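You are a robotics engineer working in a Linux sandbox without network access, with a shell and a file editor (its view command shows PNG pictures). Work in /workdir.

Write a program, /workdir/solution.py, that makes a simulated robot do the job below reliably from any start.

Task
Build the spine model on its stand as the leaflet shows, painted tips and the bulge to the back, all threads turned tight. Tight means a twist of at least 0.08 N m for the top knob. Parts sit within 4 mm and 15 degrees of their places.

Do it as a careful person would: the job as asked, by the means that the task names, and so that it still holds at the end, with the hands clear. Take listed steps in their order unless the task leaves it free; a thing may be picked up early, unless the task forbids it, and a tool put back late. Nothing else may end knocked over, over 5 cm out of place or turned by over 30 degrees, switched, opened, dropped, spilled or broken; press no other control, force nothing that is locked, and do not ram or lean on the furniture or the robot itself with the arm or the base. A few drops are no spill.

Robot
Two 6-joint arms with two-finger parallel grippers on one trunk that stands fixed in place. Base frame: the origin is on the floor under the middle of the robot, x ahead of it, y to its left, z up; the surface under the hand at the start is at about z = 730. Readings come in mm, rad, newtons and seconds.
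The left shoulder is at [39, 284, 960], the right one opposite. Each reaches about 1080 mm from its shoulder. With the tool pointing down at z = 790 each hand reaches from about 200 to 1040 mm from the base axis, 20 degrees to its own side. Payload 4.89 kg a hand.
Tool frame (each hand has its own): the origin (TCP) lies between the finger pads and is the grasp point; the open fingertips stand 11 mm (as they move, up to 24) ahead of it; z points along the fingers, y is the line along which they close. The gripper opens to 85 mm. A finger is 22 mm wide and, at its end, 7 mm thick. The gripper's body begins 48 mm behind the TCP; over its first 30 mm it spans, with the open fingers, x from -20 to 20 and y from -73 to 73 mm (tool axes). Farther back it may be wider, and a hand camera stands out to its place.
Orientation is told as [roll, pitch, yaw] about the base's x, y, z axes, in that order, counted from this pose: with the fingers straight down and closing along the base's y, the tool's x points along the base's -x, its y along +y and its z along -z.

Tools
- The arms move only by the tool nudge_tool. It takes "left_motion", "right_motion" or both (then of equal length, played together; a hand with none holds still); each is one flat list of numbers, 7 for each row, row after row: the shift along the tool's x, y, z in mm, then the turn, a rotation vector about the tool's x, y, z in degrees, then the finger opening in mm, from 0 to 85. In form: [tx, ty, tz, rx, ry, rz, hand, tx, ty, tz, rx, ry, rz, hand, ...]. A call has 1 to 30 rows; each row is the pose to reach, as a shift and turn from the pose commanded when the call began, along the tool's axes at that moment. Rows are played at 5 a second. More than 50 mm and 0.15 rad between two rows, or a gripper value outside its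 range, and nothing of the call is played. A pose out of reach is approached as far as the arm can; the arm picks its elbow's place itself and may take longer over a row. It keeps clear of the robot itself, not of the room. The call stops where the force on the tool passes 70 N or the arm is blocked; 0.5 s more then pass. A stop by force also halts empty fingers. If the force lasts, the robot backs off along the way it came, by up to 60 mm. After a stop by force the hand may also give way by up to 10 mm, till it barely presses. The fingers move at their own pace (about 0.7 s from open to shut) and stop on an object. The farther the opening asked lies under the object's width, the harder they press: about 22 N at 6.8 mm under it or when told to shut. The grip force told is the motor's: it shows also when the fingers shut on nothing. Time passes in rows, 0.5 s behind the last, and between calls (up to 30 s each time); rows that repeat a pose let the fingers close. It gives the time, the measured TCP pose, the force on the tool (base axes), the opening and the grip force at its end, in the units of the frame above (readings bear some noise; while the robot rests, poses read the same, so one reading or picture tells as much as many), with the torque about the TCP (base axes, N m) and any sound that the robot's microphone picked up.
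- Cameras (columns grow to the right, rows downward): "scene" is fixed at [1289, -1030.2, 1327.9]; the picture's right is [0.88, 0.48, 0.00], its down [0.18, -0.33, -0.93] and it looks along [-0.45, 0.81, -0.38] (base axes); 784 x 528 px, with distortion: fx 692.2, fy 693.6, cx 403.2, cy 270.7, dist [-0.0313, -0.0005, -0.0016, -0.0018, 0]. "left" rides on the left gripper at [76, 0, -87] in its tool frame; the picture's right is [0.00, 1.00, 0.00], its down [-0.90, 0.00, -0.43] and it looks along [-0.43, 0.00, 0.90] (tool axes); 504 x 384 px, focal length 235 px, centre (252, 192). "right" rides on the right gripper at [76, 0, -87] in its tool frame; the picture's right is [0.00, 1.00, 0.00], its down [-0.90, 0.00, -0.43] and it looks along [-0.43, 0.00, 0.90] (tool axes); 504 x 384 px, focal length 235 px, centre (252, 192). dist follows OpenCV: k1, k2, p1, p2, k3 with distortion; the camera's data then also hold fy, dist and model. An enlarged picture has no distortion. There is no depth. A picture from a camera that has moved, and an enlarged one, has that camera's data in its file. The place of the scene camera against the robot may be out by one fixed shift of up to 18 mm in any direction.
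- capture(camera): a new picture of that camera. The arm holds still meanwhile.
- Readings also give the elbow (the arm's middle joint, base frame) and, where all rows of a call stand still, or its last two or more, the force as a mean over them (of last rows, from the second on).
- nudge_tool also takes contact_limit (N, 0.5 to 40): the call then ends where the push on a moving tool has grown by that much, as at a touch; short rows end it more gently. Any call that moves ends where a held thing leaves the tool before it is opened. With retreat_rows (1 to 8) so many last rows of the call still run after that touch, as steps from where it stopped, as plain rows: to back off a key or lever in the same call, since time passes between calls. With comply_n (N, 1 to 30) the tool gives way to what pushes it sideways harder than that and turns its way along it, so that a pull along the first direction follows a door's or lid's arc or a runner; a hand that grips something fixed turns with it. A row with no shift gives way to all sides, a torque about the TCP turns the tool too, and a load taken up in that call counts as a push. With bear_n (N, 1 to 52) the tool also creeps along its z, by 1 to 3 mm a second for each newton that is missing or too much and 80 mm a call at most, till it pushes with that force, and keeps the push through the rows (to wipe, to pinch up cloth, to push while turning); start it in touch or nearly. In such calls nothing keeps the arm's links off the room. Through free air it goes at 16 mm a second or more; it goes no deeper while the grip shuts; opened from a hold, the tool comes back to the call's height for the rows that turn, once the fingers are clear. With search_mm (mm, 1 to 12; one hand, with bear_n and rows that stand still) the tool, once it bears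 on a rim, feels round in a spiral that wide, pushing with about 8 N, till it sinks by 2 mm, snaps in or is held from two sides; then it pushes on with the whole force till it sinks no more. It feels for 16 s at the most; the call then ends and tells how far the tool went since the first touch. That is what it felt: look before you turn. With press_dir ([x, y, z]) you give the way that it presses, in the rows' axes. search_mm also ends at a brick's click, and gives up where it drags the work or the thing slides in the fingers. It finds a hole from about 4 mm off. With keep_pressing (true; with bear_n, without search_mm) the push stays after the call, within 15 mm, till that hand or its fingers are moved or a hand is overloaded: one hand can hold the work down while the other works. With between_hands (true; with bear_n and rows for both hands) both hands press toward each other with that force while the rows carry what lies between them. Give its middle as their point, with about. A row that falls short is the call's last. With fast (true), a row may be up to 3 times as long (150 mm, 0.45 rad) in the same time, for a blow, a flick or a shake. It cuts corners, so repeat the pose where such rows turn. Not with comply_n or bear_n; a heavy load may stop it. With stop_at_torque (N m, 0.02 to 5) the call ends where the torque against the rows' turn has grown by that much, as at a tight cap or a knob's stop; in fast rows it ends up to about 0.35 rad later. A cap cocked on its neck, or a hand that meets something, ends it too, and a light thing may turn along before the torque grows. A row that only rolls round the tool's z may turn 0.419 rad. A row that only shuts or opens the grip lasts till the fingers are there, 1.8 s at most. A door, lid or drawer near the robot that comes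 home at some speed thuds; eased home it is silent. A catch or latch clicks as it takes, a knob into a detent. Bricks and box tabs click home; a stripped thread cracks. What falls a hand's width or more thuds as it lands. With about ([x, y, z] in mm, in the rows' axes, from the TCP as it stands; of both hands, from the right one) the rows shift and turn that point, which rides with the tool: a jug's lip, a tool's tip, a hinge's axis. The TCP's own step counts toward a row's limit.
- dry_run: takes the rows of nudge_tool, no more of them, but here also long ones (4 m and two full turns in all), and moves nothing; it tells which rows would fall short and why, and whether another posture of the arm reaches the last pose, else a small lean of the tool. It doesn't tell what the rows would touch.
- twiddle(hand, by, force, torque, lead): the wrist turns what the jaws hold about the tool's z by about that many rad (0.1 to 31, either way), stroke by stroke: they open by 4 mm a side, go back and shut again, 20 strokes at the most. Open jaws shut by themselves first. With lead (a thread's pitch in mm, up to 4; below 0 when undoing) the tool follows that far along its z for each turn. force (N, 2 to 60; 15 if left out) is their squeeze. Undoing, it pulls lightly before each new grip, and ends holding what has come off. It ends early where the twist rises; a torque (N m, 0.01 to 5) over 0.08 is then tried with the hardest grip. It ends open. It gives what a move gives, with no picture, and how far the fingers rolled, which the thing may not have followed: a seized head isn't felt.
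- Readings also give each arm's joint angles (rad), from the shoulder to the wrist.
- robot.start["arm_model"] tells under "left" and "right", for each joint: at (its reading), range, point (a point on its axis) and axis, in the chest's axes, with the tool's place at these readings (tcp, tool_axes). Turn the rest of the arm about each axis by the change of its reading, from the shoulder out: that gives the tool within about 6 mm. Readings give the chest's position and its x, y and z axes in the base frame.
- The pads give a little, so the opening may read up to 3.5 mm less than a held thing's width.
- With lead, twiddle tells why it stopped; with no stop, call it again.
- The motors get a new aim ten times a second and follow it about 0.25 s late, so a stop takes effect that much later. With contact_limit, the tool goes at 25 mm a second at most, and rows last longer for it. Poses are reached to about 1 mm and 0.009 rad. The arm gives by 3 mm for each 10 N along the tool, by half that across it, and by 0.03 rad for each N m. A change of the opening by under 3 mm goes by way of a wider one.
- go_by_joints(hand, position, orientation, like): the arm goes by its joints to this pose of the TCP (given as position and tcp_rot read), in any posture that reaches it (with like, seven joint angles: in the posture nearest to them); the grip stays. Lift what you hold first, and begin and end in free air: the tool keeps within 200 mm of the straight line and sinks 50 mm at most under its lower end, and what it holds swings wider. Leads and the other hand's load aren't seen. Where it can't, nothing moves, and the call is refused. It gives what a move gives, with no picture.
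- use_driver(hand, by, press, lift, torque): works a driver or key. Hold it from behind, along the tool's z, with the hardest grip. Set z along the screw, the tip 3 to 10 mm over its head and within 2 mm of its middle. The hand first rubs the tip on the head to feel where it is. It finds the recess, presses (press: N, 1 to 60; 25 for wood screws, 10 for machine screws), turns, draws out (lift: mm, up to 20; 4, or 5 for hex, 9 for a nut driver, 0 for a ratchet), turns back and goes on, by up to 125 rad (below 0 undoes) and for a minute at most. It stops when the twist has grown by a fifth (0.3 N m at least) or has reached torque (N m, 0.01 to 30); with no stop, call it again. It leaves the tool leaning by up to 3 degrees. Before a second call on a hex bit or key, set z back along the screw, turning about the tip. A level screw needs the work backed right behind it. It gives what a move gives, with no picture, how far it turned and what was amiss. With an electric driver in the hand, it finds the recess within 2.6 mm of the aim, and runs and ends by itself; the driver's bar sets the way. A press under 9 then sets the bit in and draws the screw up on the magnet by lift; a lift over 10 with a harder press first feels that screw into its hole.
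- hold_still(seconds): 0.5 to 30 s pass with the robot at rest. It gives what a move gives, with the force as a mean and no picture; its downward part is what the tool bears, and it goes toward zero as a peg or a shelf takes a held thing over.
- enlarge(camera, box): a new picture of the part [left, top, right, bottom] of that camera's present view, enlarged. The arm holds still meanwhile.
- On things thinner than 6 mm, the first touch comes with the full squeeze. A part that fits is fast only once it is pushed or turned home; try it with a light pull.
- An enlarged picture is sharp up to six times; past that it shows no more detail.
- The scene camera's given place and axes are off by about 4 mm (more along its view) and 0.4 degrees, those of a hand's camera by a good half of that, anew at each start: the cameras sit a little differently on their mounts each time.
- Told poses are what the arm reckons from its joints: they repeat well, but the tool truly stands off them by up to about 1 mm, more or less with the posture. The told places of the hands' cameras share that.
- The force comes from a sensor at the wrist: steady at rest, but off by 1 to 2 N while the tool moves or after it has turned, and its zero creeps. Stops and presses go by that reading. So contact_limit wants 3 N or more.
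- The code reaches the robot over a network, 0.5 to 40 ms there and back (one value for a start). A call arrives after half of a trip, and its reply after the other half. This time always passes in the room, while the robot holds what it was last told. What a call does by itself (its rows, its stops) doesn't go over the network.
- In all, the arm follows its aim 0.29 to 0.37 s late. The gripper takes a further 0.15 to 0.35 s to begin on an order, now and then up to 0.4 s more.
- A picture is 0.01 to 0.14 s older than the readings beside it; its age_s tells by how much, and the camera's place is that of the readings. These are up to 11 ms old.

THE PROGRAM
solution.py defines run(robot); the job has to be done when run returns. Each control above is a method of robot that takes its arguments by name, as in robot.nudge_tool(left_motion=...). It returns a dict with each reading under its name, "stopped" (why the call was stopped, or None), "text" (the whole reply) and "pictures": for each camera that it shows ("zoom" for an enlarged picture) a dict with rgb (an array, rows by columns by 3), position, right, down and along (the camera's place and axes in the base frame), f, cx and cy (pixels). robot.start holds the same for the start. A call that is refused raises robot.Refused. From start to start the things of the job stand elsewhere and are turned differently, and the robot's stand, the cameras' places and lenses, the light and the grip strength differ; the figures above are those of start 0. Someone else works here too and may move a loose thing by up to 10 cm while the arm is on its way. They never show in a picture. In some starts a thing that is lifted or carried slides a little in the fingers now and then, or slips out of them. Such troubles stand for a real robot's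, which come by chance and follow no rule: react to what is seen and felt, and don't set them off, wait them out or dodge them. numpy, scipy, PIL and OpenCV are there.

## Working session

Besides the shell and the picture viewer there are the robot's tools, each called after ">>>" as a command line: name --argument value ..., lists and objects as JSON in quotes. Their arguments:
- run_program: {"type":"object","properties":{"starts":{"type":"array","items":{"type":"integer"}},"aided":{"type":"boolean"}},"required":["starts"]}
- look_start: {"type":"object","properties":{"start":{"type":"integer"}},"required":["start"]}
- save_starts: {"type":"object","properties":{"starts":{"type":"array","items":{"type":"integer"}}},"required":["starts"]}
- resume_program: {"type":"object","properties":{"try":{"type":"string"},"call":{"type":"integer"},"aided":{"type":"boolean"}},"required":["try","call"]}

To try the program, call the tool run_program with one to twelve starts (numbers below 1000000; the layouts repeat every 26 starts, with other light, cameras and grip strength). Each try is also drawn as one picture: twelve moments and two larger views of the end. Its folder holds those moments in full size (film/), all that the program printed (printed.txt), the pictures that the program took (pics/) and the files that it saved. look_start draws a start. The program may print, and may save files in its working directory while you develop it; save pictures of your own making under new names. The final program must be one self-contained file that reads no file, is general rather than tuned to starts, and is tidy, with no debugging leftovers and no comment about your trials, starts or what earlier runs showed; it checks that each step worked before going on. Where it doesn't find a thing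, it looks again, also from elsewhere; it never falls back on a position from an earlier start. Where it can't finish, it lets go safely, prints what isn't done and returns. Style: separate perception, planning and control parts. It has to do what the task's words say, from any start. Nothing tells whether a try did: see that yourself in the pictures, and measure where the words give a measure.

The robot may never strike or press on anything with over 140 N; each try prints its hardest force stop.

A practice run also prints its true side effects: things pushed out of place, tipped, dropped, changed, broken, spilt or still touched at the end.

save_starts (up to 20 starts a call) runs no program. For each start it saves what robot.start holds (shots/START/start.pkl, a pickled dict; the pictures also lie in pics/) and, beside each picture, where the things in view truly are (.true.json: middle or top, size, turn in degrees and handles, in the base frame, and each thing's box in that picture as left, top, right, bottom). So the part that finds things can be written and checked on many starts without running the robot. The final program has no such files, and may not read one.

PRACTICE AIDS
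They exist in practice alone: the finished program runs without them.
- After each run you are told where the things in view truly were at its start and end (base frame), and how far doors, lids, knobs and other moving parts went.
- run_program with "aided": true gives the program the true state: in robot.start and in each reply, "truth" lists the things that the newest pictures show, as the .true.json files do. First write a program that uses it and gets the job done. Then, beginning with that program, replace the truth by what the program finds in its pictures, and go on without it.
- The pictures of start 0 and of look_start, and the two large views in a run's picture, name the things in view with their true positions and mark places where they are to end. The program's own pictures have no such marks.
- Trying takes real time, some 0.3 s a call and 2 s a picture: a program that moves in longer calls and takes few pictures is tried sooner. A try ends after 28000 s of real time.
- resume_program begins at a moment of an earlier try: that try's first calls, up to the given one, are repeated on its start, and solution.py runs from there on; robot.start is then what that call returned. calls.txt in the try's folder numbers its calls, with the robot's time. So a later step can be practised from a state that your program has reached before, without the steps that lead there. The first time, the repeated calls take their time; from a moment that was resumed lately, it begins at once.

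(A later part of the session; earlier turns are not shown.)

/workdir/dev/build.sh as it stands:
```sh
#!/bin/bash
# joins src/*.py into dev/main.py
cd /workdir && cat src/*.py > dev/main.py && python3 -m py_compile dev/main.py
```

```bash
cd /workdir && cat src/d_control.py
```

```text
# ======================================================================================================
# Control
# ======================================================================================================

ROWS_PER_CALL = 30
PICTURE_SIZE = np.array([504, 384])
PAD_BOXES = {-1: [100, 215, 200, 315], 1: [304, 215, 404, 315]}
SQUEEZE = 10.0              # how far under a part's width the fingers are told to close


class Setback(Exception):
    """A step did not go as planned; it may be tried again."""


class Slipped(Setback):
    """The held part has left the fingers."""


def camera_of(data):
    return frame_of(np.array([data["right"], data["down"], data["along"]], float).T, data["position"])


class Arm:
    """One arm with its gripper and camera."""

    def __init__(self, robot, hand):
        self.robot, self.hand, self.reading = robot, hand, robot.start
        self.aim = self.pose        # the pose last commanded, which rows are counted from
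        self.opening = min(self.width, WIDE_OPEN)
        self.is_holding = False
        self.lens = self.shoot()
        self.mount = inverse(self.pose) @ camera_of(self.lens)
        self.camera_error = np.eye(4)

    @property
    def pose(self):
        turn = Rotation.from_euler("xyz", self.reading[f"{self.hand}_tcp_rot"]).as_matrix()
        return frame_of(turn, self.reading[f"{self.hand}_position"]) @ FINGERS_DOWN

    @property
    def force(self):
        return np.array(self.reading[f"{self.hand}_force"], float)

    @property
    def twist(self):
        """The torque on the tool about the vertical."""
        return float(self.reading[f"{self.hand}_moment"][2])

    @property
    def width(self):
        return float(self.reading[f"{self.hand}_gripper_width"])

    # ---- Pictures

    def shoot(self, box=None):
        if box is None:
            return self.robot.capture(camera=self.hand)["pictures"][self.hand]
        return self.robot.enlarge(camera=self.hand, box=[int(edge) for edge in box])["pictures"]["zoom"]

    def picture(self, data):
        return Picture(data, camera_of(data) @ self.camera_error)

    def close_up(self, point, radius):
        view = Picture(self.lens, self.pose @ self.mount)
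        pixels = view.project(point + radius * np.concatenate([view.camera[:3, :3].T, -view.camera[:3, :3].T]))
        box = [*np.clip(pixels.min(0), 0, PICTURE_SIZE - 40), *np.clip(pixels.max(0), 40, PICTURE_SIZE)]
        return self.picture(self.shoot(box))

    def pad_pictures(self):
        shots = [(side, self.shoot(box)) for side, box in PAD_BOXES.items()]
        return [(side, Picture(data, inverse(self.pose) @ camera_of(data))) for side, data in shots]

    def calibrate(self, pad_pictures):
        self.camera_error = inverse(self.mount) @ mount_correction(pad_pictures) @ self.mount

    # ---- Motion

    def play(self, tools, **options):
        """Goes through tool frames, one a row. Tells whether it got to the end without a stop."""
        for first in range(0, len(tools), ROWS_PER_CALL):
            some, rows = list(tools[first:first + ROWS_PER_CALL]), []
            for tool in some:
                rows += [*point_in(inverse(self.aim) @ tool), *turn_between(self.aim, tool) / DEG, self.opening]
            self.reading = self.robot.nudge_tool(**{f"{self.hand}_motion": [float(value) for value in rows]}, **options)
            stop = self.reading["stopped"]
            if not stop:
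                self.aim = some[-1]
            elif "on the row's line" in stop:
                passed = [blend(a, b, share) for a, b in zip([self.aim] + some, some) for share in np.linspace(0, 1, 9)]
                self.aim = min(passed, key=self.miss)
            else:
                self.aim = self.pose
            if self.is_holding and self.width < self.opening + 2:
                self.is_holding = False
                raise Slipped(f"a part slipped out of the {self.hand} hand")
            if stop:
                return False
        return True

    def miss(self, tool):
        """How far the tool stands off a frame; a degree counts as a mm."""
        return distance(self.pose, tool) + np.linalg.norm(turn_between(self.pose, tool)) / DEG

    def glide(self, goal, step=15.0, **options):
        count = max(distance(self.aim, goal) / step, np.linalg.norm(turn_between(self.aim, goal)) / 0.12, 1)
        count = int(np.ceil(count))
        return self.play([blend(self.aim, goal, (row + 1) / count) for row in range(count)], **options)

    def take_stock(self, trust=1.0):
        """In free air the tool is about where it was told to be, which stops errors in the aim from adding up."""
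        self.aim = frame_of(blend(self.aim, self.pose, 0.3)[:3, :3], point_in(blend(self.aim, self.pose, trust)))

    def travel(self, stances):
        """Moves through free air by straight steps in stance."""
        step = 30.0 if self.is_holding else 40.0
        for a, b in zip(stances, stances[1:]):
            count = int(max(np.linalg.norm(b[:3] - a[:3]) / step, np.linalg.norm(b[3:] - a[3:]) / 0.115)) + 1
            shares = np.r_[np.arange(0.5, count), count] / count
            if not self.play(tool_frame(a + shares[:, None] * (b - a))) or self.miss(self.aim) > 15:
                self.aim = self.pose
                raise Setback(f"the {self.hand} arm was held up on its way")
            self.take_stock()

    def settle(self, goal):
        """Goes a short way through free air, which tells more exactly where the tool is."""
        self.glide(goal, 10.0)
        self.take_stock(0.5)

    # ---- The fingers

    def set_fingers(self, opening):
        self.opening, self.is_holding = opening, False
        self.play([self.aim])

    def close_on(self, width, squeeze=SQUEEZE):
        """Tells whether the fingers met something of that width."""
        self.set_fingers(width - squeeze)
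        return abs(self.width - width) < 3.5


class Slide:
    """A part on its way down the bar."""

    def __init__(self, arm, stand, grip, in_hand):
        self.arm, self.stand, self.grip, self.in_hand = arm, stand, grip, in_hand
        self.shift = np.zeros(2)    # found by feel: to the stand's back and to its left

    def tool(self, depth):
        return threading_pose(self.stand @ frame(*self.shift), self.grip.kind, depth) @ self.in_hand

    @property
    def depth(self):
        depths = np.arange(-ABOVE_STUD - 10, seat_depth(0) + 20, 5.0)
        return float(np.interp(-self.arm.pose[2, 3], [-self.tool(depth)[2, 3] for depth in depths], depths))

    def move(self, depth, step, **options):
        start = self.depth
        depths = np.linspace(start, depth, int(abs(depth - start) / step) + 2)[1:]
        return self.arm.play([self.tool(each) for each in depths], **options)

    def coax(self, depth, step, push):
        """Goes to a depth in gentle pushes, giving way to the bar, while they gain. Tells whether it got there."""
        while True:
            start = self.depth
            self.move(start + np.clip(depth - start, -60, 60), step, contact_limit=push)
            sideways = (self.arm.force @ self.stand[:3, :3])[:2]
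            self.shift += np.sign(sideways) * np.clip(0.25 * (np.abs(sideways) - 1.5), 0, 1.2)
            left = abs(depth - self.depth)
            if left < 2.5 or left > abs(depth - start) - 1:
                return left < 2.5

    def enter(self):
        """Feels the slot over the stud and then over the bar's wider end. Tells whether it went on."""
        untried = [[2.0, -2.0, 4.0, -4.0, 6.0, -6.0], [2.0, -2.0, 3.5, -3.5]]
        self.arm.settle(self.tool(-9))
        while not self.coax(STUD_LENGTH + 7, 1.0, 4):
            axis = int(self.depth > STUD_LENGTH / 2)
            self.move(self.depth - 5, 3.0)
            if not untried[axis]:
                return False
            self.shift[axis] = untried[axis].pop(0)
            self.arm.glide(self.tool(self.depth), 4.0)
        return True

    def lower(self, seat):
        """Follows the bar. Tells whether the part came to rest at the depth of its seat."""
        if self.depth < seat - 8 and not self.coax(seat - 6, 4.0, 10):
            return False
        for _ in range(2):
            if not self.move(seat + 6, 0.7, contact_limit=4) and abs(self.depth - seat) < 3:
                return True
        return False

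    def feel_for(self, seat):
        """Lets a part on the bar find its seat by itself, and feels for it there. Tells whether it sits."""
        for depth in (STUD_LENGTH, seat):
            if depth == seat or self.depth < depth:
                self.arm.set_fingers(self.grip.opening)
                is_there = self.coax(depth - 1.5, 4.0, 6) and self.arm.close_on(self.grip.width)
        return is_there and self.lower(seat)

    def leave(self):
        """Draws the part up off the stud. Tells whether it came."""
        return self.coax(-ABOVE_STUD, 4.0, 8)


class Screwing:
    """The knob on its way down the stud."""
    LOOSE = KNOB.width + 10
    SQUEEZE = 6.5               # this grip slips before the thread could strip
    STOP_TWIST, FINAL_TWIST, TIGHT_TWIST = 0.2, 0.25, 0.16
    LEAST_TURNS, MOST_TURNS = 3, 14

    def __init__(self, arm, stroke, stud):
        self.arm, self.stroke, self.stud = arm, stroke, stud
        self.first_depth, self.turns = STUD_LENGTH / 2, 0.0

    def tool(self, depth, turned=0.0):
        return self.stroke.tool(self.stud, depth, turned)

    def following(self, turned):
        """The tool's frame so far into a stroke, as deep as the knob has come by then."""
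        depth = self.first_depth + THREAD_PITCH * (self.turns + turned / (2 * np.pi))
        return self.tool(np.minimum(depth, STUD_LENGTH - 0.5), turned)

    @property
    def turned(self):
        return wrap(self.stroke.heading - yaw_of(self.arm.aim))

    @property
    def offset(self):
        """From the stud's tip to the underside of the held knob."""
        return point_in(self.arm.pose) - point_in(self.tool(0.0))

    def enter(self):
        """Feels the knob's hole onto the stud. Tells whether it is on; if not, the hand is back above it."""
        arm = self.arm
        arm.settle(self.tool(-7))
        if not arm.glide(self.tool(10), 0.6, contact_limit=3):
            if self.offset[2] > -4.5:
                arm.play([arm.aim] * 5, bear_n=5, search_mm=5, press_dir=[float(-axis) for axis in arm.aim[2, :3]])
                arm.aim = arm.pose
            if 3.5 < -self.offset[2] < 9:
                self.first_depth = -self.offset[2]
                self.stud = self.stud + self.offset * [0.4, 0.4, 0]
                return True
        return not arm.glide(raised(arm.aim, ABOVE_STUD - self.offset[2]), 2.0, contact_limit=8)

    def let_go(self):
        """Opens the fingers, learning from how they pushed where the stud is. Gives the twist they held against."""
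        force, twist = self.arm.force, self.arm.twist
        self.arm.set_fingers(self.LOOSE)
        self.stud = self.stud + np.clip((force - self.arm.force) * [0.06, 0.06, 0], -0.3, 0.3)
        return twist - self.arm.twist

    def take_hold(self):
        """Swings the open hand back and grips the knob. Gives the twist that was read before the grip."""
        arm = self.arm
        arm.play(self.following(np.linspace(self.turned, 0, int(abs(self.turned) / 0.13) + 2)[1:]))
        arm.take_stock(0.7)
        arm.settle(self.following(0.0))
        unloaded = arm.twist
        if not arm.close_on(KNOB.width, self.SQUEEZE):
            raise Slipped("the knob is not on the stud")
        return unloaded

    def run_down(self):
        """Turns the knob stroke by stroke. Tells whether it ended tight, after as many turns as it should."""
        stroke = np.linspace(0, self.stroke.sweep, round(self.stroke.sweep / (6 * DEG)) + 1)[1:]
        hard_strokes = 0
        while self.turns < self.MOST_TURNS and hard_strokes < 12:
            self.take_hold()
            self.arm.play(self.following(stroke), stop_at_torque=self.STOP_TWIST)
            self.let_go()
            self.turns += self.turned / (2 * np.pi)
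            if self.turned < 30 * DEG:
                hard_strokes += 1
                if self.tighten() >= self.TIGHT_TWIST and self.turns >= self.LEAST_TURNS:
                    return True
        return False

    def tighten(self):
        """Turns on in small steps till the knob resists firmly, and lets go. Gives the twist it held against."""
        unloaded = self.take_hold()
        for turned in np.arange(1, 25) * DEG:
            self.arm.play([self.following(turned)])
            if self.arm.twist - unloaded >= self.FINAL_TWIST:
                break
        self.turns += self.turned / (2 * np.pi)
        return self.let_go()

    def leave(self):
        self.arm.set_fingers(self.LOOSE)
        self.arm.settle(self.tool(-ABOVE_STUD, self.turned))
```

```bash
cd /workdir && cat src/e_task.py; cat dev/harness.py dev/x_mess.py dev/lg dev/ed.py; ls runs
```

```text
# ======================================================================================================
# The job
# ======================================================================================================

STATIONS = ((400, 200, -5), (600, 130, 0), (770, 170, 15), (750, 400, 10))  # x, y to the hand's side, lean in degrees
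TILES = ([20, 0, 290, 206], [214, 0, 484, 206])
ATTEMPTS = 24       # for each step of the leaflet
SURVEYS = 4


class DeadEnd(Exception):
    """Trying again would not help."""


class Builder:
    def __init__(self, robot):
        self.robot = robot
        self.arms = {hand: Arm(robot, hand) for hand in HANDS}
        self.scene = Scene()
        self.surveys = 0
        self.stand_for = {}     # the stand as each hand has measured it
        self.doubts = []        # places where things are not as the scene has them
        self.held = None        # the pick whose part is in a hand
        self.in_hand = None     # how far the tool stands off its planned hold on that part
        self.screwing = None    # set while the knob is on the stud

    # ---- Moving about

    def fly(self, arm, tool):
        """Goes straight to a frame; for use above everything on the table."""
        arm.travel(stance_of(np.array([arm.aim, tool])))

    def go(self, arm, tool):
        """Goes to a frame by a free route, with the other arm parked."""
        for other in self.arms.values():
            if other is not arm:
                self.park(other)
        spheres = self.held.grip.spheres(loaded=True) if arm.is_holding else gripper_spheres(arm.opening)
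        route = Space(arm.hand, self.scene.obstacles(), spheres).route(
            arm.aim, tool, lambda points: self.scene.inside_table(points) > (50 if arm.is_holding else -150))
        if route is None:
            raise Setback(f"the {arm.hand} arm has no free way")
        arm.travel(route)

    def park(self, arm):
        if arm.miss(parked(arm.hand)) > 15:
            self.go(arm, parked(arm.hand))

    # ---- Looking

    def scan(self, arm, nearer):
        """Pictures from above one side of the table: triples of full ones from places close by, and enlarged ones."""
        triples, tiles, pads = [], [], []
        for x, y, lean in STATIONS:
            triples.append([])
            for back, out in ((40, 0), (0, 40), (0, 0)):
                self.fly(arm, tool_frame([x - back - nearer, SIDE[arm.hand] * (y + out - nearer), SURVEY_Z, 0, lean * DEG]))
                triples[-1].append(arm.shoot())
            tiles += [arm.shoot(box) for box in TILES]
            pads += arm.pad_pictures()
        self.fly(arm, parked(arm.hand))
        arm.calibrate(pads)
        return [[arm.picture(data) for data in triple] for triple in triples], [arm.picture(data) for data in tiles]

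    def survey(self):
        """Looks over the whole table with both hands, each time from other places, and draws up the scene."""
        scene = self.scene
        if self.surveys == SURVEYS:
            raise DeadEnd("the stand cannot be made out")
        for arm in self.arms.values():
            if scene.stand is not None:
                self.park(arm)
            self.fly(arm, raised(arm.aim, SURVEY_Z - arm.aim[2, 3]))
            self.fly(arm, parked(arm.hand))
            arm.set_fingers(WIDE_OPEN)
        scans = [self.scan(arm, 20 * self.surveys) for arm in self.arms.values()]
        triples, tiles = (left + right for left, right in zip(*scans))
        self.surveys += 1
        self.stand_for = {}
        scene.stand = find_stand([triple[-1] for triple in triples], tiles)
        if scene.stand is None:
            raise Setback("the stand was not found")
        points = np.concatenate([edge_points(view, neighbours) for *neighbours, view in triples])
        scene.table, scene.loose, scene.failed_grips = table_outline(points), [], []
        for part in best_sightings(tiles, scene.stand):
            scene.note(part)
        scene.map_clutter(points)
        if self.surveys == 1 and len(scene.loose) < len(LEAFLET):
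            self.search(lambda: len(scene.loose) >= len(LEAFLET), point_in(scene.stand))
            scene.map_clutter(points)

    def measure_stand(self, arm):
        """Finds the stud from close by, with the hand held as it will be for threading."""
        stand, pictures = self.scene.stand, []
        views = stand @ tool_frame([[0, 0, 48, turn * DEG, THREADING_LEAN] for turn in range(-60, 61, 10)])
        views = views[Space(arm.hand, self.scene.obstacles(), gripper_spheres(WIDE_OPEN)).is_free(views)]
        if len(views) < 3:
            raise Setback("the stud cannot be seen from enough sides")
        for view in views[[0, len(views) // 2, -1]]:
            self.go(arm, view)
            arm.set_fingers(WIDE_OPEN)
            pictures.append(arm.close_up(point_in(stand, z=-12), 28))
        measured = fit_stud(pictures, stand)
        if measured is None:
            self.survey()
            measured = self.scene.stand
            if distance(measured, stand) > 6:
                raise Setback("the stand has been moved")
        self.stand_for[arm.hand] = measured

    def look_at(self, arm, point, near, radius, back_off=0.0):
        """Notes the parts that lie around a point, and gives them. None if the hand cannot see there."""
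        scene = self.scene
        view = plan_look(arm.hand, scene, point, near, back_off)
        if view is None:
            return None
        self.go(arm, view)
        arm.set_fingers(WIDE_OPEN)
        picture = arm.close_up(point, radius)
        parts = find_parts(picture, scene.stand)
        if scene.wanted.is_vertebra and not any(part.kind is scene.wanted for part in parts):
            parts += find_upended(picture, scene.wanted, scene.stand)
        return [scene.note(part) for part in parts]

    def look_around(self, point):
        for arm in sorted(self.arms.values(), key=lambda each: np.linalg.norm(point_in(each.aim) - point)):
            with contextlib.suppress(Setback):
                if self.look_at(arm, np.append(point[:2], TABLE_Z), arm.aim, 150, back_off=170) is not None:
                    return

    def search(self, is_found, first):
        for point in places_to_search(self.scene, first):
            if is_found():
                return
            self.look_around(point)

    def inspect(self, pick):
        """A pick made exact by a close look at its part; None if it has to be planned anew."""
        part = pick.part
        seen = self.look_at(self.arms[pick.hand], part.centre, pick.tool, 62)
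        if seen is None:
            raise Setback(f"there is no place to see the {part.kind.name} from")
        self.scene.forget(part)
        for other in seen:
            if other.kind is part.kind and distance(other.pose, part.pose) < 20:
                return updated_pick(self.scene, pick, other)
        self.doubts.append(part.centre)
        return None

    # ---- Handling parts

    def take(self, pick):
        arm, grip, part = self.arms[pick.hand], pick.grip, pick.part
        arm.opening = grip.opening
        self.go(arm, grip.backed_off(pick.tool))
        arm.settle(grip.backed_off(pick.tool, HOVER - 10))
        fault = None
        if not arm.glide(pick.tool, 3.0, contact_limit=5) and arm.miss(pick.tool) > 2.5:
            fault = f"the fingers met something on their way to the {part.kind.name}"
        elif not arm.close_on(grip.width):
            fault = f"the fingers did not close on the {part.kind.name}"
        elif part.kind.is_vertebra and pick.spot is None and label_is_inverted(arm.close_up(point_in(part.pose, -12, 0, 12), 25), part):
            fault = f"the {part.kind.name} lies upside down"
            self.scene.overturned.add(part.kind)
        self.scene.forget(part)
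        if fault:
            arm.set_fingers(grip.opening)
            arm.settle(grip.backed_off(pick.tool))
            self.doubts.append(part.centre)
            raise Setback(fault)
        self.held, arm.is_holding = pick, True
        self.in_hand = frame(*point_in(inverse(pick.tool) @ arm.pose) * [1, 0, 1])
        arm.settle(raised(pick.tool, HOVER + 5))

    def fetch(self, pick):
        """Takes a part, unless a close look shows that the pick has to be planned anew. Tells whether it did."""
        try:
            if pick.spot is None and pick.hand not in self.stand_for:
                self.measure_stand(self.arms[pick.hand])
            pick = self.inspect(pick)
            if pick is not None:
                self.take(pick)
            return pick is not None
        except Setback:
            self.scene.failed_grips.append(pick.tool)
            raise

    def set_down(self, spot, insist=False):
        """Lowers the held part till it touches, and lets go; if something is in the way, only when insisting."""
        arm, grip = self.arms[self.held.hand], self.held.grip
        part, tool = Part(grip.kind, spot), spot @ grip.hold
        self.go(arm, raised(tool, HOVER))
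        arm.settle(raised(tool, HOVER - 10))
        if arm.glide(raised(tool, 4), 3.0, contact_limit=4):
            arm.glide(raised(tool, -2), 0.8, contact_limit=3)
        if arm.pose[2, 3] > tool[2, 3] + 6:
            self.doubts.append(part.centre)
            if not insist:
                arm.settle(raised(tool, HOVER))
                raise Setback(f"something lies where the {grip.kind.name} was to be set down")
        arm.set_fingers(grip.opening)
        self.held = None
        if part.quarters != UPSIDE_DOWN:
            self.scene.overturned.discard(part.kind)
        self.scene.note(part)
        arm.settle(grip.backed_off(arm.aim))

    def put_aside(self):
        """Sets the held part down on a free spot, or else where it came from."""
        pick = self.held
        spot = plan_spot(self.scene, pick, pick.part.quarters, away_from=self.doubts)
        self.set_down(pick.part.pose if spot is None else spot, insist=True)

    def note_loss(self):
        """Takes in that the part has left the hand, and raises a low hand clear of it."""
        arm = self.screwing.arm if self.held is None else self.arms[self.held.hand]
        pick, self.held, self.screwing = self.held, None, None
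        self.doubts.append(point_in(arm.pose))
        if pick is not None:
            self.scene.overturned.discard(pick.part.kind)
            if arm.pose[2, 3] < TABLE_Z + 70:
                arm.set_fingers(pick.grip.opening)
                arm.settle(pick.grip.backed_off(arm.aim))

    # ---- Building

    def thread(self):
        """Guides the held part over the stud and down the bar, and lets go of it on its seat."""
        arm, grip, seat = self.arms[self.held.hand], self.held.grip, seat_depth(self.scene.stacked)
        slide = Slide(arm, self.stand_for[arm.hand], grip, self.in_hand)
        self.go(arm, slide.tool(-ABOVE_STUD))
        sits = False
        with contextlib.suppress(Slipped):
            if slide.enter():
                self.stand_for[arm.hand] = slide.stand @ frame(*np.clip(slide.shift / 2, -1, 1))
                sits = slide.lower(seat)
            elif slide.leave():
                del self.stand_for[arm.hand]
                raise Setback(f"the {grip.kind.name} did not go onto the bar")
        sits = sits or slide.feel_for(seat)
        arm.set_fingers(grip.opening)
        arm.settle(withdrawn(arm.aim))
        if not sits:
            raise Slipped(f"the {grip.kind.name} did not reach its seat")
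        self.held = None
        self.scene.stack_one()

    def start_knob(self):
        """Sets the held knob on the stud."""
        arm = self.arms[self.held.hand]
        screwing = Screwing(arm, plan_stroke(arm.hand, self.scene), point_in(self.stand_for[arm.hand]))
        self.go(arm, screwing.tool(-ABOVE_STUD))
        with contextlib.suppress(Slipped):
            if not screwing.enter():
                del self.stand_for[arm.hand]
                raise Setback("the knob did not go onto the stud")
        screwing.let_go()
        self.held, self.screwing = None, screwing

    def tighten_knob(self):
        try:
            is_tight = self.screwing.run_down()
        finally:
            self.screwing.leave()
        if not is_tight:
            raise DeadEnd("the knob is on the stud, but does not come down tight")
        self.scene.stack_one()

    def find_pick(self):
        """Plans the next pick, looking again, and farther afield, while there is none."""
        scene = self.scene
        place = self.doubts[-1] if self.doubts else point_in(scene.stand)
        while self.doubts:
            self.look_around(self.doubts.pop())
        self.search(scene.candidates, place)
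        pick = plan_pick(scene)
        if pick is None and self.surveys < SURVEYS:
            self.survey()
            pick = plan_pick(scene)
        if pick is None:
            raise DeadEnd(f"the {scene.wanted.name} " + ("cannot be reached" if scene.candidates() else "is nowhere to be seen"))
        return pick

    def advance(self):
        """Puts the next part on the stand, or brings that a step nearer."""
        if self.scene.stand is None:
            self.survey()
        if self.screwing is not None:
            self.tighten_knob()
            return
        pick = self.find_pick()
        if not self.fetch(pick):
            return
        if pick.spot is not None:
            self.set_down(pick.spot)
        elif pick.part.kind is KNOB:
            self.start_knob()
        else:
            self.thread()

    def attempt(self, action):
        """Frees the hands and does something. Tells whether that went without a setback."""
        try:
            if self.held is not None:
                self.put_aside()
            action()
            return True
        except (Setback, self.robot.Refused) as setback:
            print(f"Setback: {setback}.")
            if isinstance(setback, Slipped):
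                self.note_loss()
            return False

    def build(self):
        for step, kind in enumerate(LEAFLET):
            for _ in range(ATTEMPTS):
                self.attempt(self.advance)
                if self.scene.stacked > step:
                    break
            else:
                raise DeadEnd(f"the {kind.name} could not be put on")

    def stand_clear(self):
        """Leaves both hands empty and parked."""
        for _ in range(3):
            if self.attempt(lambda: [self.park(arm) for arm in self.arms.values()]):
                return


def run(robot):
    builder = Builder(robot)
    try:
        builder.build()
        print("The spine model is built and its knob is tight.")
    except DeadEnd as reason:
        left = ", ".join(kind.name for kind in LEAFLET[builder.scene.stacked:])
        print(f"Not finished: {reason}. Still to do: {left}.")
    builder.stand_clear()
"""dev wrapper: logs the steps of main.Builder and pickles its state after each"""
import sys,pickle,time,traceback; sys.path.insert(0,'/workdir/dev')
import numpy as np, main
from main import *
np.set_printoptions(precision=2,suppress=True,linewidth=170)
class Counting:
    def __init__(s,r): s.r=r;s.start=r.start;s.Refused=r.Refused;s.n=0;s.t=0;s.log=open('log.txt','w')
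    def __getattr__(s,k):
        def f(**kw):
            r=getattr(s.r,k)(**kw);s.n+=1;s.t=r.get('t',s.t)
            h=kw.get('hand') or kw.get('camera') or ('left' if 'left_motion' in kw else 'right')
            if k not in('capture','enlarge'): print('      ',s.n,k[:5],h[0],len(kw.get(h+'_motion',[]))//7,{a:b for a,b in kw.items() if 'motion' not in a},*[r.get(h+'_'+q) for q in('position','force','moment','gripper_width')],r.get('stopped') or '',r.get('heard') or '',file=s.log,flush=True)
            else: print('      ',s.n,k,h[0],file=s.log)
            if r.get('heard'): print('  HEARD',s.n,r['heard'],file=s.log)
            return r
        return f
def brief(a):
    if isinstance(a,Pick): return f'{a.hand} {brief(a.part)} turn {a.grip.turn/DEG:.0f} lean {a.grip.lean/DEG:.0f}'+('' if a.spot is None else ' -> '+brief(a.spot))
    if isinstance(a,Part): return f'{a.kind.name} {brief(a.pose)} {a.score:.2f}'
    if isinstance(a,np.ndarray) and a.shape==(4,4): return f'{a[:3,3].round(1)} {yaw_of(a)/DEG:.0f}'
    if isinstance(a,Arm): return a.hand
    if isinstance(a,Kind): return a.name
    return str(a)[:80]
def by_name(n): return [k for k in LEAFLET if k.name==n][0]
Kind.__reduce__=lambda k:(by_name,(k.name,))
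def wrap_all(robot,quiet=('go','fly','park','advance','attempt','fetch','scan','look_at','build','find_pick','search')):
    R=Counting(robot)
    def say(*a):
        print('!!',*a,file=R.log,flush=True); print(R.n,*a)
    main.print=say
    def wrap1(name,f):
        def g(self,*a,**k):
            if name=='advance': pickle.dump((self.scene,self.stand_for,{h:x.camera_error for h,x in self.arms.items()},self.doubts),open(f'state{R.n}.pkl','wb'))
            if name not in quiet: print(f'[{R.n} t={R.t:.0f}]',name,*map(brief,a),file=R.log,flush=True)
            r=f(self,*a,**k)
            if r is not None and name not in quiet: print('    =>',name,brief(r),*((round(self.depth,1),self.shift) if isinstance(self,Slide) else (round(self.turns,2),self.first_depth,self.stud) if isinstance(self,Screwing) else ()),file=R.log)
            if name=='look_at' and r is not None: print('    saw',[brief(x) for x in r],file=R.log)
            if name=='survey': print('    stand',brief(self.scene.stand),len(self.scene.loose),[(x.mount@x.camera_error@inverse(x.mount))[:3,3] for x in self.arms.values()],file=R.log)
            if name=='measure_stand': print('    ',{h:brief(v) for h,v in self.stand_for.items()},file=R.log)
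            return r
        return g
    for name,f in list(vars(Builder).items()):
        if callable(f) and not name.startswith('_'): setattr(Builder,name,wrap1(name,f))
    for c,names in((Slide,('enter','lower','feel_for','leave')),(Screwing,('enter','tighten','run_down'))):
        for name in names: setattr(c,name,wrap1(name,getattr(c,name)))
    return R
def run(robot): main.run(wrap_all(robot))
def restore(robot,path):
    R=wrap_all(robot);b=Builder(R);b.scene,b.stand_for,err,*d=pickle.load(open('/workdir/runs/'+path,'rb'))
    b.surveys=1
    if d: b.doubts=d[0]
    else: b.scene.overturned=set();b.scene.failed_grips=[]
    for h,x in b.arms.items(): x.camera_error=err[h]
    return R,b
def finish(b):
    try: b.build();print('built')
    except DeadEnd as e: print('DEAD END',e)
    b.stand_clear()
import sys; sys.path.insert(0,'/workdir/dev')
from harness import *
def run(robot):
    R,b=restore(robot,'015_start2/state88.pkl');sc=b.scene;sc.loose=[]
    out,pics,truth=pickle.load(open('/workdir/runs/016_start2/drops.pkl','rb'))
    for p in best_sightings([Picture(*x) for x in pics],sc.stand): sc.note(p)
    finish(b)
#!/bin/bash
# lg RUN PATTERN BEFORE AFTER [max]
grep -E -m ${5:-9} -B$3 -A$4 "$2" /workdir/runs/$1/log.txt | sed -E "s/^ *//; s/'contact_limit'/cl/; s/ nudge//; s/\{\} //; s/(\] \[[^]]*\]) \[[^]]*\]/\1/; s/stopped in row/STOP/; s/\((left|right) hand\): //; s/the force on the tool changed.*//; s/,//g" | grep -v -E "enlarge|capture" | cut -c1-${W:-150}
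class Ed:
    def __init__(s,p): s.p='/workdir/'+p;s.s=open(s.p).read()
    def __call__(s,a,b):
        assert s.s.count(a)==1,(s.s.count(a),a); s.s=s.s.replace(a,b); s.save()
    def cut(s,a,b,new):
        i=s.s.index(a);j=s.s.index(b,i) if b else len(s.s); s.s=s.s[:i]+new+s.s[j:]; s.save()
    def save(s): open(s.p,'w').write(s.s)
A,B,C,D,T=(Ed('src/'+n+'.py') for n in('a_kit','b_perception','c_planning','d_control','e_task'))
003_start4
004_start4
005_start4
006_start4
007_start13
007_start16
007_start25
009_start10
009_start29
009_start39
009_start48
010_start4
011_start4
012_start4
013_start4
014_start4
015_start0
015_start1
015_start13
015_start14
015_start2
015_start3
016_start2
017_start2
```

```bash
cd /workdir && ls runs/017_start2 | head -20; cat runs/017_start2/printed.txt | head -20; bash dev/build.sh
```

```text
calls.txt
film
film.png
front.pkl
log.txt
pics
printed.txt
solution.py
the left arm was held up on its way None t: 489.3
left_position: [866.5, 429.9, 1147.4]
left_tcp_rot: [0.002, -0.002, 0.0]
left_force: [0.9, -0.4, -1.9]
left_moment: [0.02, 0.15, 0.02]
left_gripper_width: 51.2
left_grip_force: 0.0
left_joint angles: [-0.178, 1.004, 0.0, 0.03, 1.035, 1.573, -0.178]
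left_elbow: [414.1, 477.2, 1188.0]
left hand out of reach, approached as far as the arm can: row 12 (row 12: joint 3 at its end (1 is at the shoulder); short by 31.0 mm and 0.0 rad)
right_position: [450.1, -429.9, 1150.4]
right_tcp_rot: [-0.004, 0.0, 0.002]
right_force: [0.5, -2.4, 2.1]
right_moment: [0.32, 0.11, 0.07]
right_gripper_width: 
[ 826.8  430.3 1147.5]
```

>>> resume_program --try "016_start2" --call 279

```text
start 2: the program ran to its end; ended at 1467 s after 500 calls; force stops 0; side effects: sp t12 on the floor; picture: runs/018_start2/film.png
truly, at the start (base frame, mm): large disc middle [646.0, -158.0, 735.0], turned 148.0 degrees; red marked vertebra middle [603.0, 142.0, 745.0], turned 84.0 degrees; bulging disc middle [881.0, -56.0, 735.0], turned -38.0 degrees; orange marked vertebra middle [436.0, 99.0, 745.0], turned 111.0 degrees; large disc middle [944.0, -131.0, 735.0], turned 62.0 degrees; yellow marked vertebra middle [596.0, -54.0, 744.0], turned -45.0 degrees; large disc middle [767.0, -199.0, 735.0], turned 16.0 degrees; green marked vertebra middle [655.0, 378.0, 744.0], turned -100.0 degrees; large disc middle [847.0, -161.0, 735.0], turned -151.0 degrees; teal marked vertebra middle [739.0, 254.0, 743.0], turned 72.0 degrees; small disc middle [1006.0, -44.0, 734.0], turned 99.0 degrees; blue marked vertebra middle [540.0, 33.0, 742.0], turned 50.0 degrees; small disc middle [840.0, 123.0, 734.0], turned 161.0 degrees; purple marked vertebra middle [501.0, 197.0, 741.0], turned -34.0 degrees; small disc middle [695.0, -237.0, 734.0], turned 152.0 degrees; top knob middle [884.0, -222.0, 737.0], turned -167.0 degrees
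truly, at the end (base frame, mm): large disc middle [740.0, 11.0, 892.0], turned 134.0 degrees; red marked vertebra middle [760.0, 30.0, 844.0], turned -45.0 degrees; bulging disc middle [745.0, 15.0, 855.0], turned -45.0 degrees; orange marked vertebra middle [757.0, 28.0, 877.0], turned -45.0 degrees; large disc middle [748.0, 19.0, 819.0], turned 134.0 degrees; yellow marked vertebra middle [757.0, 28.0, 911.0], turned -45.0 degrees; large disc middle [681.0, -39.0, 742.0], turned -52.0 degrees; green marked vertebra middle [703.0, 249.0, 744.0], turned -30.0 degrees; large disc middle [779.0, -82.0, 750.0], turned 174.0 degrees; teal marked vertebra middle [848.0, 88.0, 743.0], turned 78.0 degrees; small disc middle [886.0, 0.0, 734.0], turned 146.0 degrees; blue marked vertebra middle [162.0, -410.0, 12.0], turned -105.0 degrees; small disc middle [840.0, 127.0, 734.0], turned 172.0 degrees; purple marked vertebra middle [547.0, 46.0, 741.0], turned 170.0 degrees; small disc middle [723.0, -147.0, 734.0], turned 117.0 degrees; top knob middle [772.0, -89.0, 738.0], turned -111.0 degrees
144 Setback: the L4 (orange tip) lies upside down.
208 Setback: the fingers met something on their way to the blue disc.
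220 Setback: the fingers met something on their way to the blue disc.
286 Setback: the L3 (yellow tip) lies upside down.
DEAD END the blue disc could not be put on
```

```bash
cd /workdir && grep -E '^\[|^!!|=>|saw|HEARD' runs/018_start2/log.txt | cut -c1-210 | awk 'NR<=175'
```

```text
[2 t=0] inspect right blue disc [828.8 -76.4 730. ] 71 0.52 turn 270 lean 0 -> [ 850.5 -154.3  730. ] 60
    saw ['blue disc [827.7 -74.1 730. ] 76 0.46', 'pink disc [875.4 -39.2 730. ] 59 0.43']
    => inspect right blue disc [827.7 -74.1 730. ] 76 0.46 turn 270 lean 0 -> [ 850.5 -154.3  730. ] 60
[5 t=469] take right blue disc [827.7 -74.1 730. ] 76 0.46 turn 270 lean 0 -> [ 850.5 -154.3  730. ] 60
[10 t=477] set_down [ 850.5 -154.3  730. ] 60
[16 t=488] measure_stand right
[26 t=502] inspect right blue disc [ 850.5 -154.3  730. ] 60 0.00 turn 0 lean 40
    saw ['blue disc [ 851.2 -154.8  730. ] 60 0.42']
    => inspect right blue disc [ 851.2 -154.8  730. ] 60 0.42 turn 0 lean 40
[29 t=507] take right blue disc [ 851.2 -154.8  730. ] 60 0.42 turn 0 lean 40
[34 t=516] thread
[36 t=521] enter
    => enter True 18.8 [0. 0.]
[39 t=530] lower 262.0
    => lower True 262.0 [0.   0.56]
[46 t=552] look_around [675.54 -54.3  730.  ]
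    saw ['grey disc [ 725. -148.  730.] 27 0.50', 'L3 (yellow tip) [619.3 -83.9 730. ] -123 0.57', 'blue disc [674.1 -82.5 730. ] 13 0.51', 'blue disc [787.8 -82.6 730. ] 83 0.49', 'blue disc [681.7 -40.8 730. 
[49 t=556] inspect left L2 (green tip) [686.5 157.3 730. ] -146 0.62 turn 180 lean -15 -> [690.5 228.4 730. ] 60
    saw ['L2 (green tip) [687.7 157.1 730. ] -146 0.50', 'L5 (red tip) [657.7  90.4 747.5] -95 0.83']
    => inspect left L2 (green tip) [687.7 157.1 730. ] -146 0.50 turn 180 lean -15 -> [690.5 228.4 730. ] 60
[53 t=567] take left L2 (green tip) [687.7 157.1 730. ] -146 0.50 turn 180 lean -15 -> [690.5 228.4 730. ] 60
[58 t=576] set_down [690.5 228.4 730. ] 60
[65 t=592] inspect left L5 (red tip) [657.7  90.4 747.5] -95 0.83 turn 180 lean -45 -> [815.5 328.4 730. ] 60
    saw ['L5 (red tip) [666.9  88.1 747.5] -89 0.82']
    => inspect left L5 (red tip) [666.9  88.1 747.5] -89 0.82 turn 180 lean -45 -> [815.5 328.4 730. ] 60
[69 t=602] take left L5 (red tip) [666.9  88.1 747.5] -89 0.82 turn 180 lean -45 -> [815.5 328.4 730. ] 60
[74 t=613] set_down [815.5 328.4 730. ] 60
[81 t=632] measure_stand left
[91 t=645] inspect left L5 (red tip) [815.5 328.4 730. ] 60 0.00 turn 0 lean 40
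    saw ['L5 (red tip) [816.8 328.5 730. ] 67 0.46']
    => inspect left L5 (red tip) [816.8 328.5 730. ] 67 0.46 turn 0 lean 40
[95 t=651] take left L5 (red tip) [816.8 328.5 730. ] 67 0.46 turn 0 lean 40
[101 t=661] thread
[103 t=666] enter
    => enter True 18.7 [0. 0.]
[105 t=674] lower 252.0
    => lower True 252.3 [-0.07  0.  ]
[112 t=696] inspect right pink disc [875.4 -39.2 730. ] 59 0.43 turn 0 lean 40
    saw ['pink disc [876.6 -39.3 730. ] 57 0.43', 'grey disc [886.8   0.3 730. ] 56 0.42']
    => inspect right pink disc [876.6 -39.3 730. ] 57 0.43 turn 0 lean 40
[117 t=706] take right pink disc [876.6 -39.3 730. ] 57 0.43 turn 0 lean 40
[122 t=716] thread
[124 t=721] enter
    => enter True 19.7 [0. 0.]
[126 t=728] lower 225.0
    => lower True 224.9 [0.   0.62]
[133 t=749] inspect left L4 (orange tip) [555.6 134.1 730. ] 71 0.63 turn 0 lean 40
    saw ['L4 (orange tip) [557.  134.6 730. ] 72 0.50']
    => inspect left L4 (orange tip) [557.  134.6 730. ] 72 0.50 turn 0 lean 40
[137 t=758] take left L4 (orange tip) [557.  134.6 730. ] 72 0.50 turn 0 lean 40
!! Setback: the L4 (orange tip) lies upside down.
[144 t=769] look_around [563.32 153.57 740.  ]
    saw ['L4 (orange tip) [557.8 135.7 756.9] -108 0.61', 'L2 (green tip) [690.4 228.2 730. ] 61 0.56']
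[147 t=773] inspect left L4 (orange tip) [557.8 135.7 756.9] -108 0.61 turn 180 lean 45 -> [581.1 180.4 747.5] 60
    saw ['L4 (orange tip) [558.  136.1 756.9] -108 0.50']
    => inspect left L4 (orange tip) [558.  136.1 756.9] -108 0.50 turn 180 lean 45 -> [581.1 180.4 747.5] 60
[150 t=776] take left L4 (orange tip) [558.  136.1 756.9] -108 0.50 turn 180 lean 45 -> [581.1 180.4 747.5] 60
[155 t=787] set_down [581.1 180.4 747.5] 60
[162 t=804] inspect left L4 (orange tip) [581.1 180.4 747.5] 60 0.00 turn 0 lean 45 -> [565.5 178.4 730. ] 60
    saw ['L4 (orange tip) [584.1 178.7 747.5] 60 0.83']
    => inspect left L4 (orange tip) [584.1 178.7 747.5] 60 0.83 turn 0 lean 45 -> [565.5 178.4 730. ] 60
[166 t=814] take left L4 (orange tip) [584.1 178.7 747.5] 60 0.83 turn 0 lean 45 -> [565.5 178.4 730. ] 60
[172 t=826] set_down [565.5 178.4 730. ] 60
[178 t=839] inspect right L4 (orange tip) [565.5 178.4 730. ] 60 0.00 turn 0 lean 40
    saw ['L4 (orange tip) [565.6 177.  730. ] 52 0.46']
    => inspect right L4 (orange tip) [565.6 177.  730. ] 52 0.46 turn 0 lean 40
[182 t=849] take right L4 (orange tip) [565.6 177.  730. ] 52 0.46 turn 0 lean 40
[188 t=859] thread
[190 t=864] enter
    => enter True 18.4 [0.   0.16]
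[192 t=872] lower 215.0
    => lower True 215.3 [-0.07  0.16]
[199 t=892] inspect left blue disc [674.1 -82.5 730. ] 13 0.51 turn 270 lean 15 -> [625.5 120.7 730. ] 40
    saw ['blue disc [672.1 -81.  730. ] 13 0.45']
    => inspect left blue disc [672.1 -81.  730. ] 13 0.45 turn 270 lean 15 -> [625.5 120.7 730. ] 40
[203 t=904] take left blue disc [672.1 -81.  730. ] 13 0.45 turn 270 lean 15 -> [625.5 120.7 730. ] 40
!! Setback: the fingers met something on their way to the blue disc.
[208 t=912] look_around [672.07 -81.   740.  ]
    saw ['grey disc [ 721.3 -146.6  730. ] 24 0.53', 'L3 (yellow tip) [617.  -82.4 730. ] -122 0.61', 'blue disc [671.5 -81.3 730. ] 13 0.55', 'blue disc [783.9 -83.8 730. ] 82 0.53', 'blue disc [678.6 -40.7 73
[211 t=915] inspect right blue disc [671.5 -81.3 730. ] 13 0.55 turn 270 lean -15 -> [ 825.5 -179.3  730. ] 40
    saw ['blue disc [672.  -80.7 730. ] 13 0.44']
    => inspect right blue disc [672.  -80.7 730. ] 13 0.44 turn 270 lean -15 -> [ 825.5 -179.3  730. ] 40
[215 t=928] take right blue disc [672.  -80.7 730. ] 13 0.44 turn 270 lean -15 -> [ 825.5 -179.3  730. ] 40
!! Setback: the fingers met something on their way to the blue disc.
[220 t=936] look_around [672.02 -80.71 740.  ]
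    saw ['grey disc [ 720.9 -147.2  730. ] 25 0.53', 'L3 (yellow tip) [615.9 -82.9 730. ] -122 0.58', 'blue disc [670.7 -81.4 730. ] 10 0.52', 'blue disc [782.9 -84.  730. ] 82 0.52', 'blue disc [677.9 -41.2 73
[223 t=940] inspect left blue disc [670.7 -81.4 730. ] 10 0.52 turn 90 lean -15 -> [625.5 120.7 730. ] 40
    saw ['blue disc [673.  -81.1 730. ] 13 0.44']
    => inspect left blue disc [673.  -81.1 730. ] 13 0.44 turn 90 lean -15 -> [625.5 120.7 730. ] 40
[228 t=953] take left blue disc [673.  -81.1 730. ] 13 0.44 turn 90 lean -15 -> [625.5 120.7 730. ] 40
[233 t=963] set_down [625.5 120.7 730. ] 40
[240 t=975] inspect left blue disc [625.5 120.7 730. ] 40 0.00 turn 0 lean 40
    saw ['blue disc [626.4 120.8 730. ] 40 0.47']
    => inspect left blue disc [626.4 120.8 730. ] 40 0.47 turn 0 lean 40
[243 t=981] take left blue disc [626.4 120.8 730. ] 40 0.47 turn 0 lean 40
[248 t=991] thread
[250 t=996] enter
    => enter True 18.8 [0. 0.]
[252 t=1004] lower 188.0
    => lower True 187.9 [0. 0.]
[258 t=1021] inspect right L3 (yellow tip) [615.9 -82.9 730. ] -122 0.58 turn 180 lean 0 -> [606.8 138.9 730. ] 20
    saw ['L3 (yellow tip) [616.8 -83.3 730. ] -122 0.47']
    => inspect right L3 (yellow tip) [616.8 -83.3 730. ] -122 0.47 turn 180 lean 0 -> [606.8 138.9 730. ] 20
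[263 t=1032] take right L3 (yellow tip) [616.8 -83.3 730. ] -122 0.47 turn 180 lean 0 -> [606.8 138.9 730. ] 20
[268 t=1041] set_down [606.8 138.9 730. ] 20
[274 t=1056] inspect left L3 (yellow tip) [606.8 138.9 730. ] 20 0.00 turn 0 lean 40
    saw ['L3 (yellow tip) [606.4 137.6 730. ] 19 0.48']
    => inspect left L3 (yellow tip) [606.4 137.6 730. ] 19 0.48 turn 0 lean 40
[279 t=1068] take left L3 (yellow tip) [606.4 137.6 730. ] 19 0.48 turn 0 lean 40
!! Setback: the L3 (yellow tip) lies upside down.
[286 t=1080] look_around [625.24 144.25 740.  ]
    saw ['T11 (purple tip) [551.3  67.5 730. ] -99 0.56', 'L3 (yellow tip) [607.5 136.9 757. ] -161 0.58', 'L2 (green tip) [689.8 227.7 730. ] 60 0.59']
[289 t=1084] inspect left L3 (yellow tip) [607.5 136.9 757. ] -161 0.58 turn 180 lean 45 -> [581.1 180.3 747. ] 60
    saw ['L3 (yellow tip) [608.1 137.5 757. ] -160 0.49']
    => inspect left L3 (yellow tip) [608.1 137.5 757. ] -160 0.49 turn 180 lean 45 -> [581.1 180.3 747. ] 60
[292 t=1089] take left L3 (yellow tip) [608.1 137.5 757. ] -160 0.49 turn 180 lean 45 -> [581.1 180.3 747. ] 60
[297 t=1099] set_down [581.1 180.3 747. ] 60
[303 t=1114] inspect left L3 (yellow tip) [581.1 180.3 747. ] 60 0.00 turn 0 lean 45 -> [565.5 153.4 730. ] 60
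    saw ['L3 (yellow tip) [579.4 180.7 747. ] 60 0.82']
    => inspect left L3 (yellow tip) [579.4 180.7 747. ] 60 0.82 turn 0 lean 45 -> [565.5 153.4 730. ] 60
[307 t=1124] take left L3 (yellow tip) [579.4 180.7 747. ] 60 0.82 turn 0 lean 45 -> [565.5 153.4 730. ] 60
[313 t=1136] set_down [565.5 153.4 730. ] 60
[319 t=1149] inspect left L3 (yellow tip) [565.5 153.4 730. ] 60 0.00 turn 0 lean 40
    saw ['L3 (yellow tip) [566.3 152.2 730. ] 68 0.49']
    => inspect left L3 (yellow tip) [566.3 152.2 730. ] 68 0.49 turn 0 lean 40
[322 t=1153] take left L3 (yellow tip) [566.3 152.2 730. ] 68 0.49 turn 0 lean 40
[328 t=1163] thread
[330 t=1169] enter
    => enter True 19.0 [0. 0.]
[332 t=1176] lower 178.0
    => lower True 178.2 [-0.12  0.  ]
[338 t=1194] inspect left blue disc [677.9 -41.2 730. ] 38 0.58 turn 0 lean 48 -> [625.5 145.7 730. ] 20
    saw []
[341 t=1199] look_around [677.88 -41.24 740.  ]
    saw ['grey disc [ 723.  -147.7  730. ] 26 0.49', 'blue disc [785.8 -82.7 730. ] 82 0.51', 'blue disc [680.  -40.8 730. ] 37 0.62', 'grey disc [886.3  -0.1 730. ] 54 0.47', 'T11 (purple tip) [551.   66.9 730
[345 t=1204] inspect right blue disc [785.8 -82.7 730. ] 82 0.51 turn 240 lean 0 -> [ 850.5 -129.3  730. ] 60
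    saw []
[349 t=1216] look_around [785.78 -82.69 740.  ]
    saw ['grey disc [ 721.6 -148.6  730. ] 27 0.53', 'blue disc [779.5 -84.4 730. ] 83 0.50', 'blue disc [676.  -42.5 730. ] 38 0.49', 'grey disc [884.8  -0.  730. ] 52 0.43']
[352 t=1219] inspect right blue disc [676.  -42.5 730. ] 38 0.49 turn 0 lean 40
    saw []
[356 t=1227] look_around [675.99 -42.5  740.  ]
    saw ['grey disc [ 725.2 -147.6  730. ] 27 0.51', 'blue disc [787.9 -82.3 730. ] 82 0.51', 'blue disc [681.4 -40.7 730. ] 37 0.59', 'grey disc [888.5   0.8 730. ] 50 0.48', 'T11 (purple tip) [552.5  66.4 730
[359 t=1230] inspect right blue disc [787.9 -82.3 730. ] 82 0.51 turn 60 lean 0 -> [ 825.5 -129.3  730. ] 60
    saw []
[363 t=1239] look_around [787.92 -82.29 740.  ]
    saw ['grey disc [ 724.5 -145.7  730. ] 27 0.51', 'blue disc [779.  -78.7 730. ] 83 0.51', 'blue disc [677.4 -38.2 730. ] 38 0.56', 'grey disc [887.4   3.1 730. ] 59 0.42', 'L1 (teal tip) [826.2  94.9 730. ]
[366 t=1242] inspect left blue disc [677.4 -38.2 730. ] 38 0.56 turn 0 lean 48 -> [625.5 145.7 730. ] 20
    saw []
[370 t=1255] look_around [677.36 -38.24 740.  ]
    saw ['grey disc [ 723.8 -147.7  730. ] 24 0.49', 'blue disc [786.2 -82.8 730. ] 82 0.53', 'blue disc [680.2 -40.8 730. ] 37 0.63', 'grey disc [886.9   0.3 730. ] 49 0.50', 'T11 (purple tip) [551.4  66.9 730
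[374 t=1259] inspect right blue disc [786.2 -82.8 730. ] 82 0.53 turn 240 lean 0 -> [ 850.5 -129.3  730. ] 60
    saw []
[378 t=1271] look_around [786.17 -82.85 740.  ]
    saw ['grey disc [ 721.6 -148.5  730. ] 27 0.54', 'blue disc [779.7 -84.5 730. ] 86 0.50', 'grey disc [884.7  -0.1 730. ] 53 0.43']
[381 t=1274] inspect right blue disc [779.7 -84.5 730. ] 86 0.50 turn 240 lean 0 -> [ 825.5 -154.3  730. ] 60
    saw []
[384 t=1280] look_around [779.73 -84.53 740.  ]
    saw ['grey disc [ 721.9 -148.4  730. ] 26 0.51', 'blue disc [780.5 -84.1 730. ] 82 0.50', 'grey disc [885.1  -0.6 730. ] 49 0.41']
[387 t=1283] inspect right blue disc [780.5 -84.1 730. ] 82 0.50 turn 240 lean 0 -> [ 850.5 -129.3  730. ] 60
    saw []
[390 t=1288] look_around [780.54 -84.1  740.  ]
    saw ['grey disc [ 721.6 -148.4  730. ] 26 0.51', 'blue disc [779.9 -84.6 730. ] 85 0.49', 'blue disc [676.4 -42.4 730. ] 37 0.51', 'grey disc [884.7   0.1 730. ] 54 0.43']
[393 t=1292] inspect right blue disc [676.4 -42.4 730. ] 37 0.51 turn 0 lean 40
    saw []
[397 t=1298] look_around [676.38 -42.39 740.  ]
    saw ['grey disc [ 724.5 -148.3  730. ] 27 0.51', 'blue disc [787.8 -83.8 730. ] 83 0.51', 'blue disc [681.1 -42.  730. ] 38 0.58', 'T11 (purple tip) [551.7  65.8 730. ] -99 0.50']
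[401 t=1302] inspect right blue disc [787.8 -83.8 730. ] 83 0.51 turn 240 lean 0 -> [ 850.5 -129.3  730. ] 60
    saw []
[405 t=1311] look_around [787.76 -83.8  740.  ]
    saw ['grey disc [ 722.1 -148.5  730. ] 25 0.51', 'blue disc [780.3 -84.3 730. ] 83 0.50', 'grey disc [885.3  -0.4 730. ] 56 0.44']
[408 t=1314] inspect right blue disc [780.3 -84.3 730. ] 83 0.50 turn 240 lean 0 -> [ 825.5 -154.3  730. ] 60
    saw []
[411 t=1320] look_around [780.35 -84.29 740.  ]
    saw ['grey disc [ 721.9 -148.5  730. ] 25 0.51', 'blue disc [780.7 -84.  730. ] 83 0.51', 'grey disc [884.8  -0.5 730. ] 53 0.41']
```

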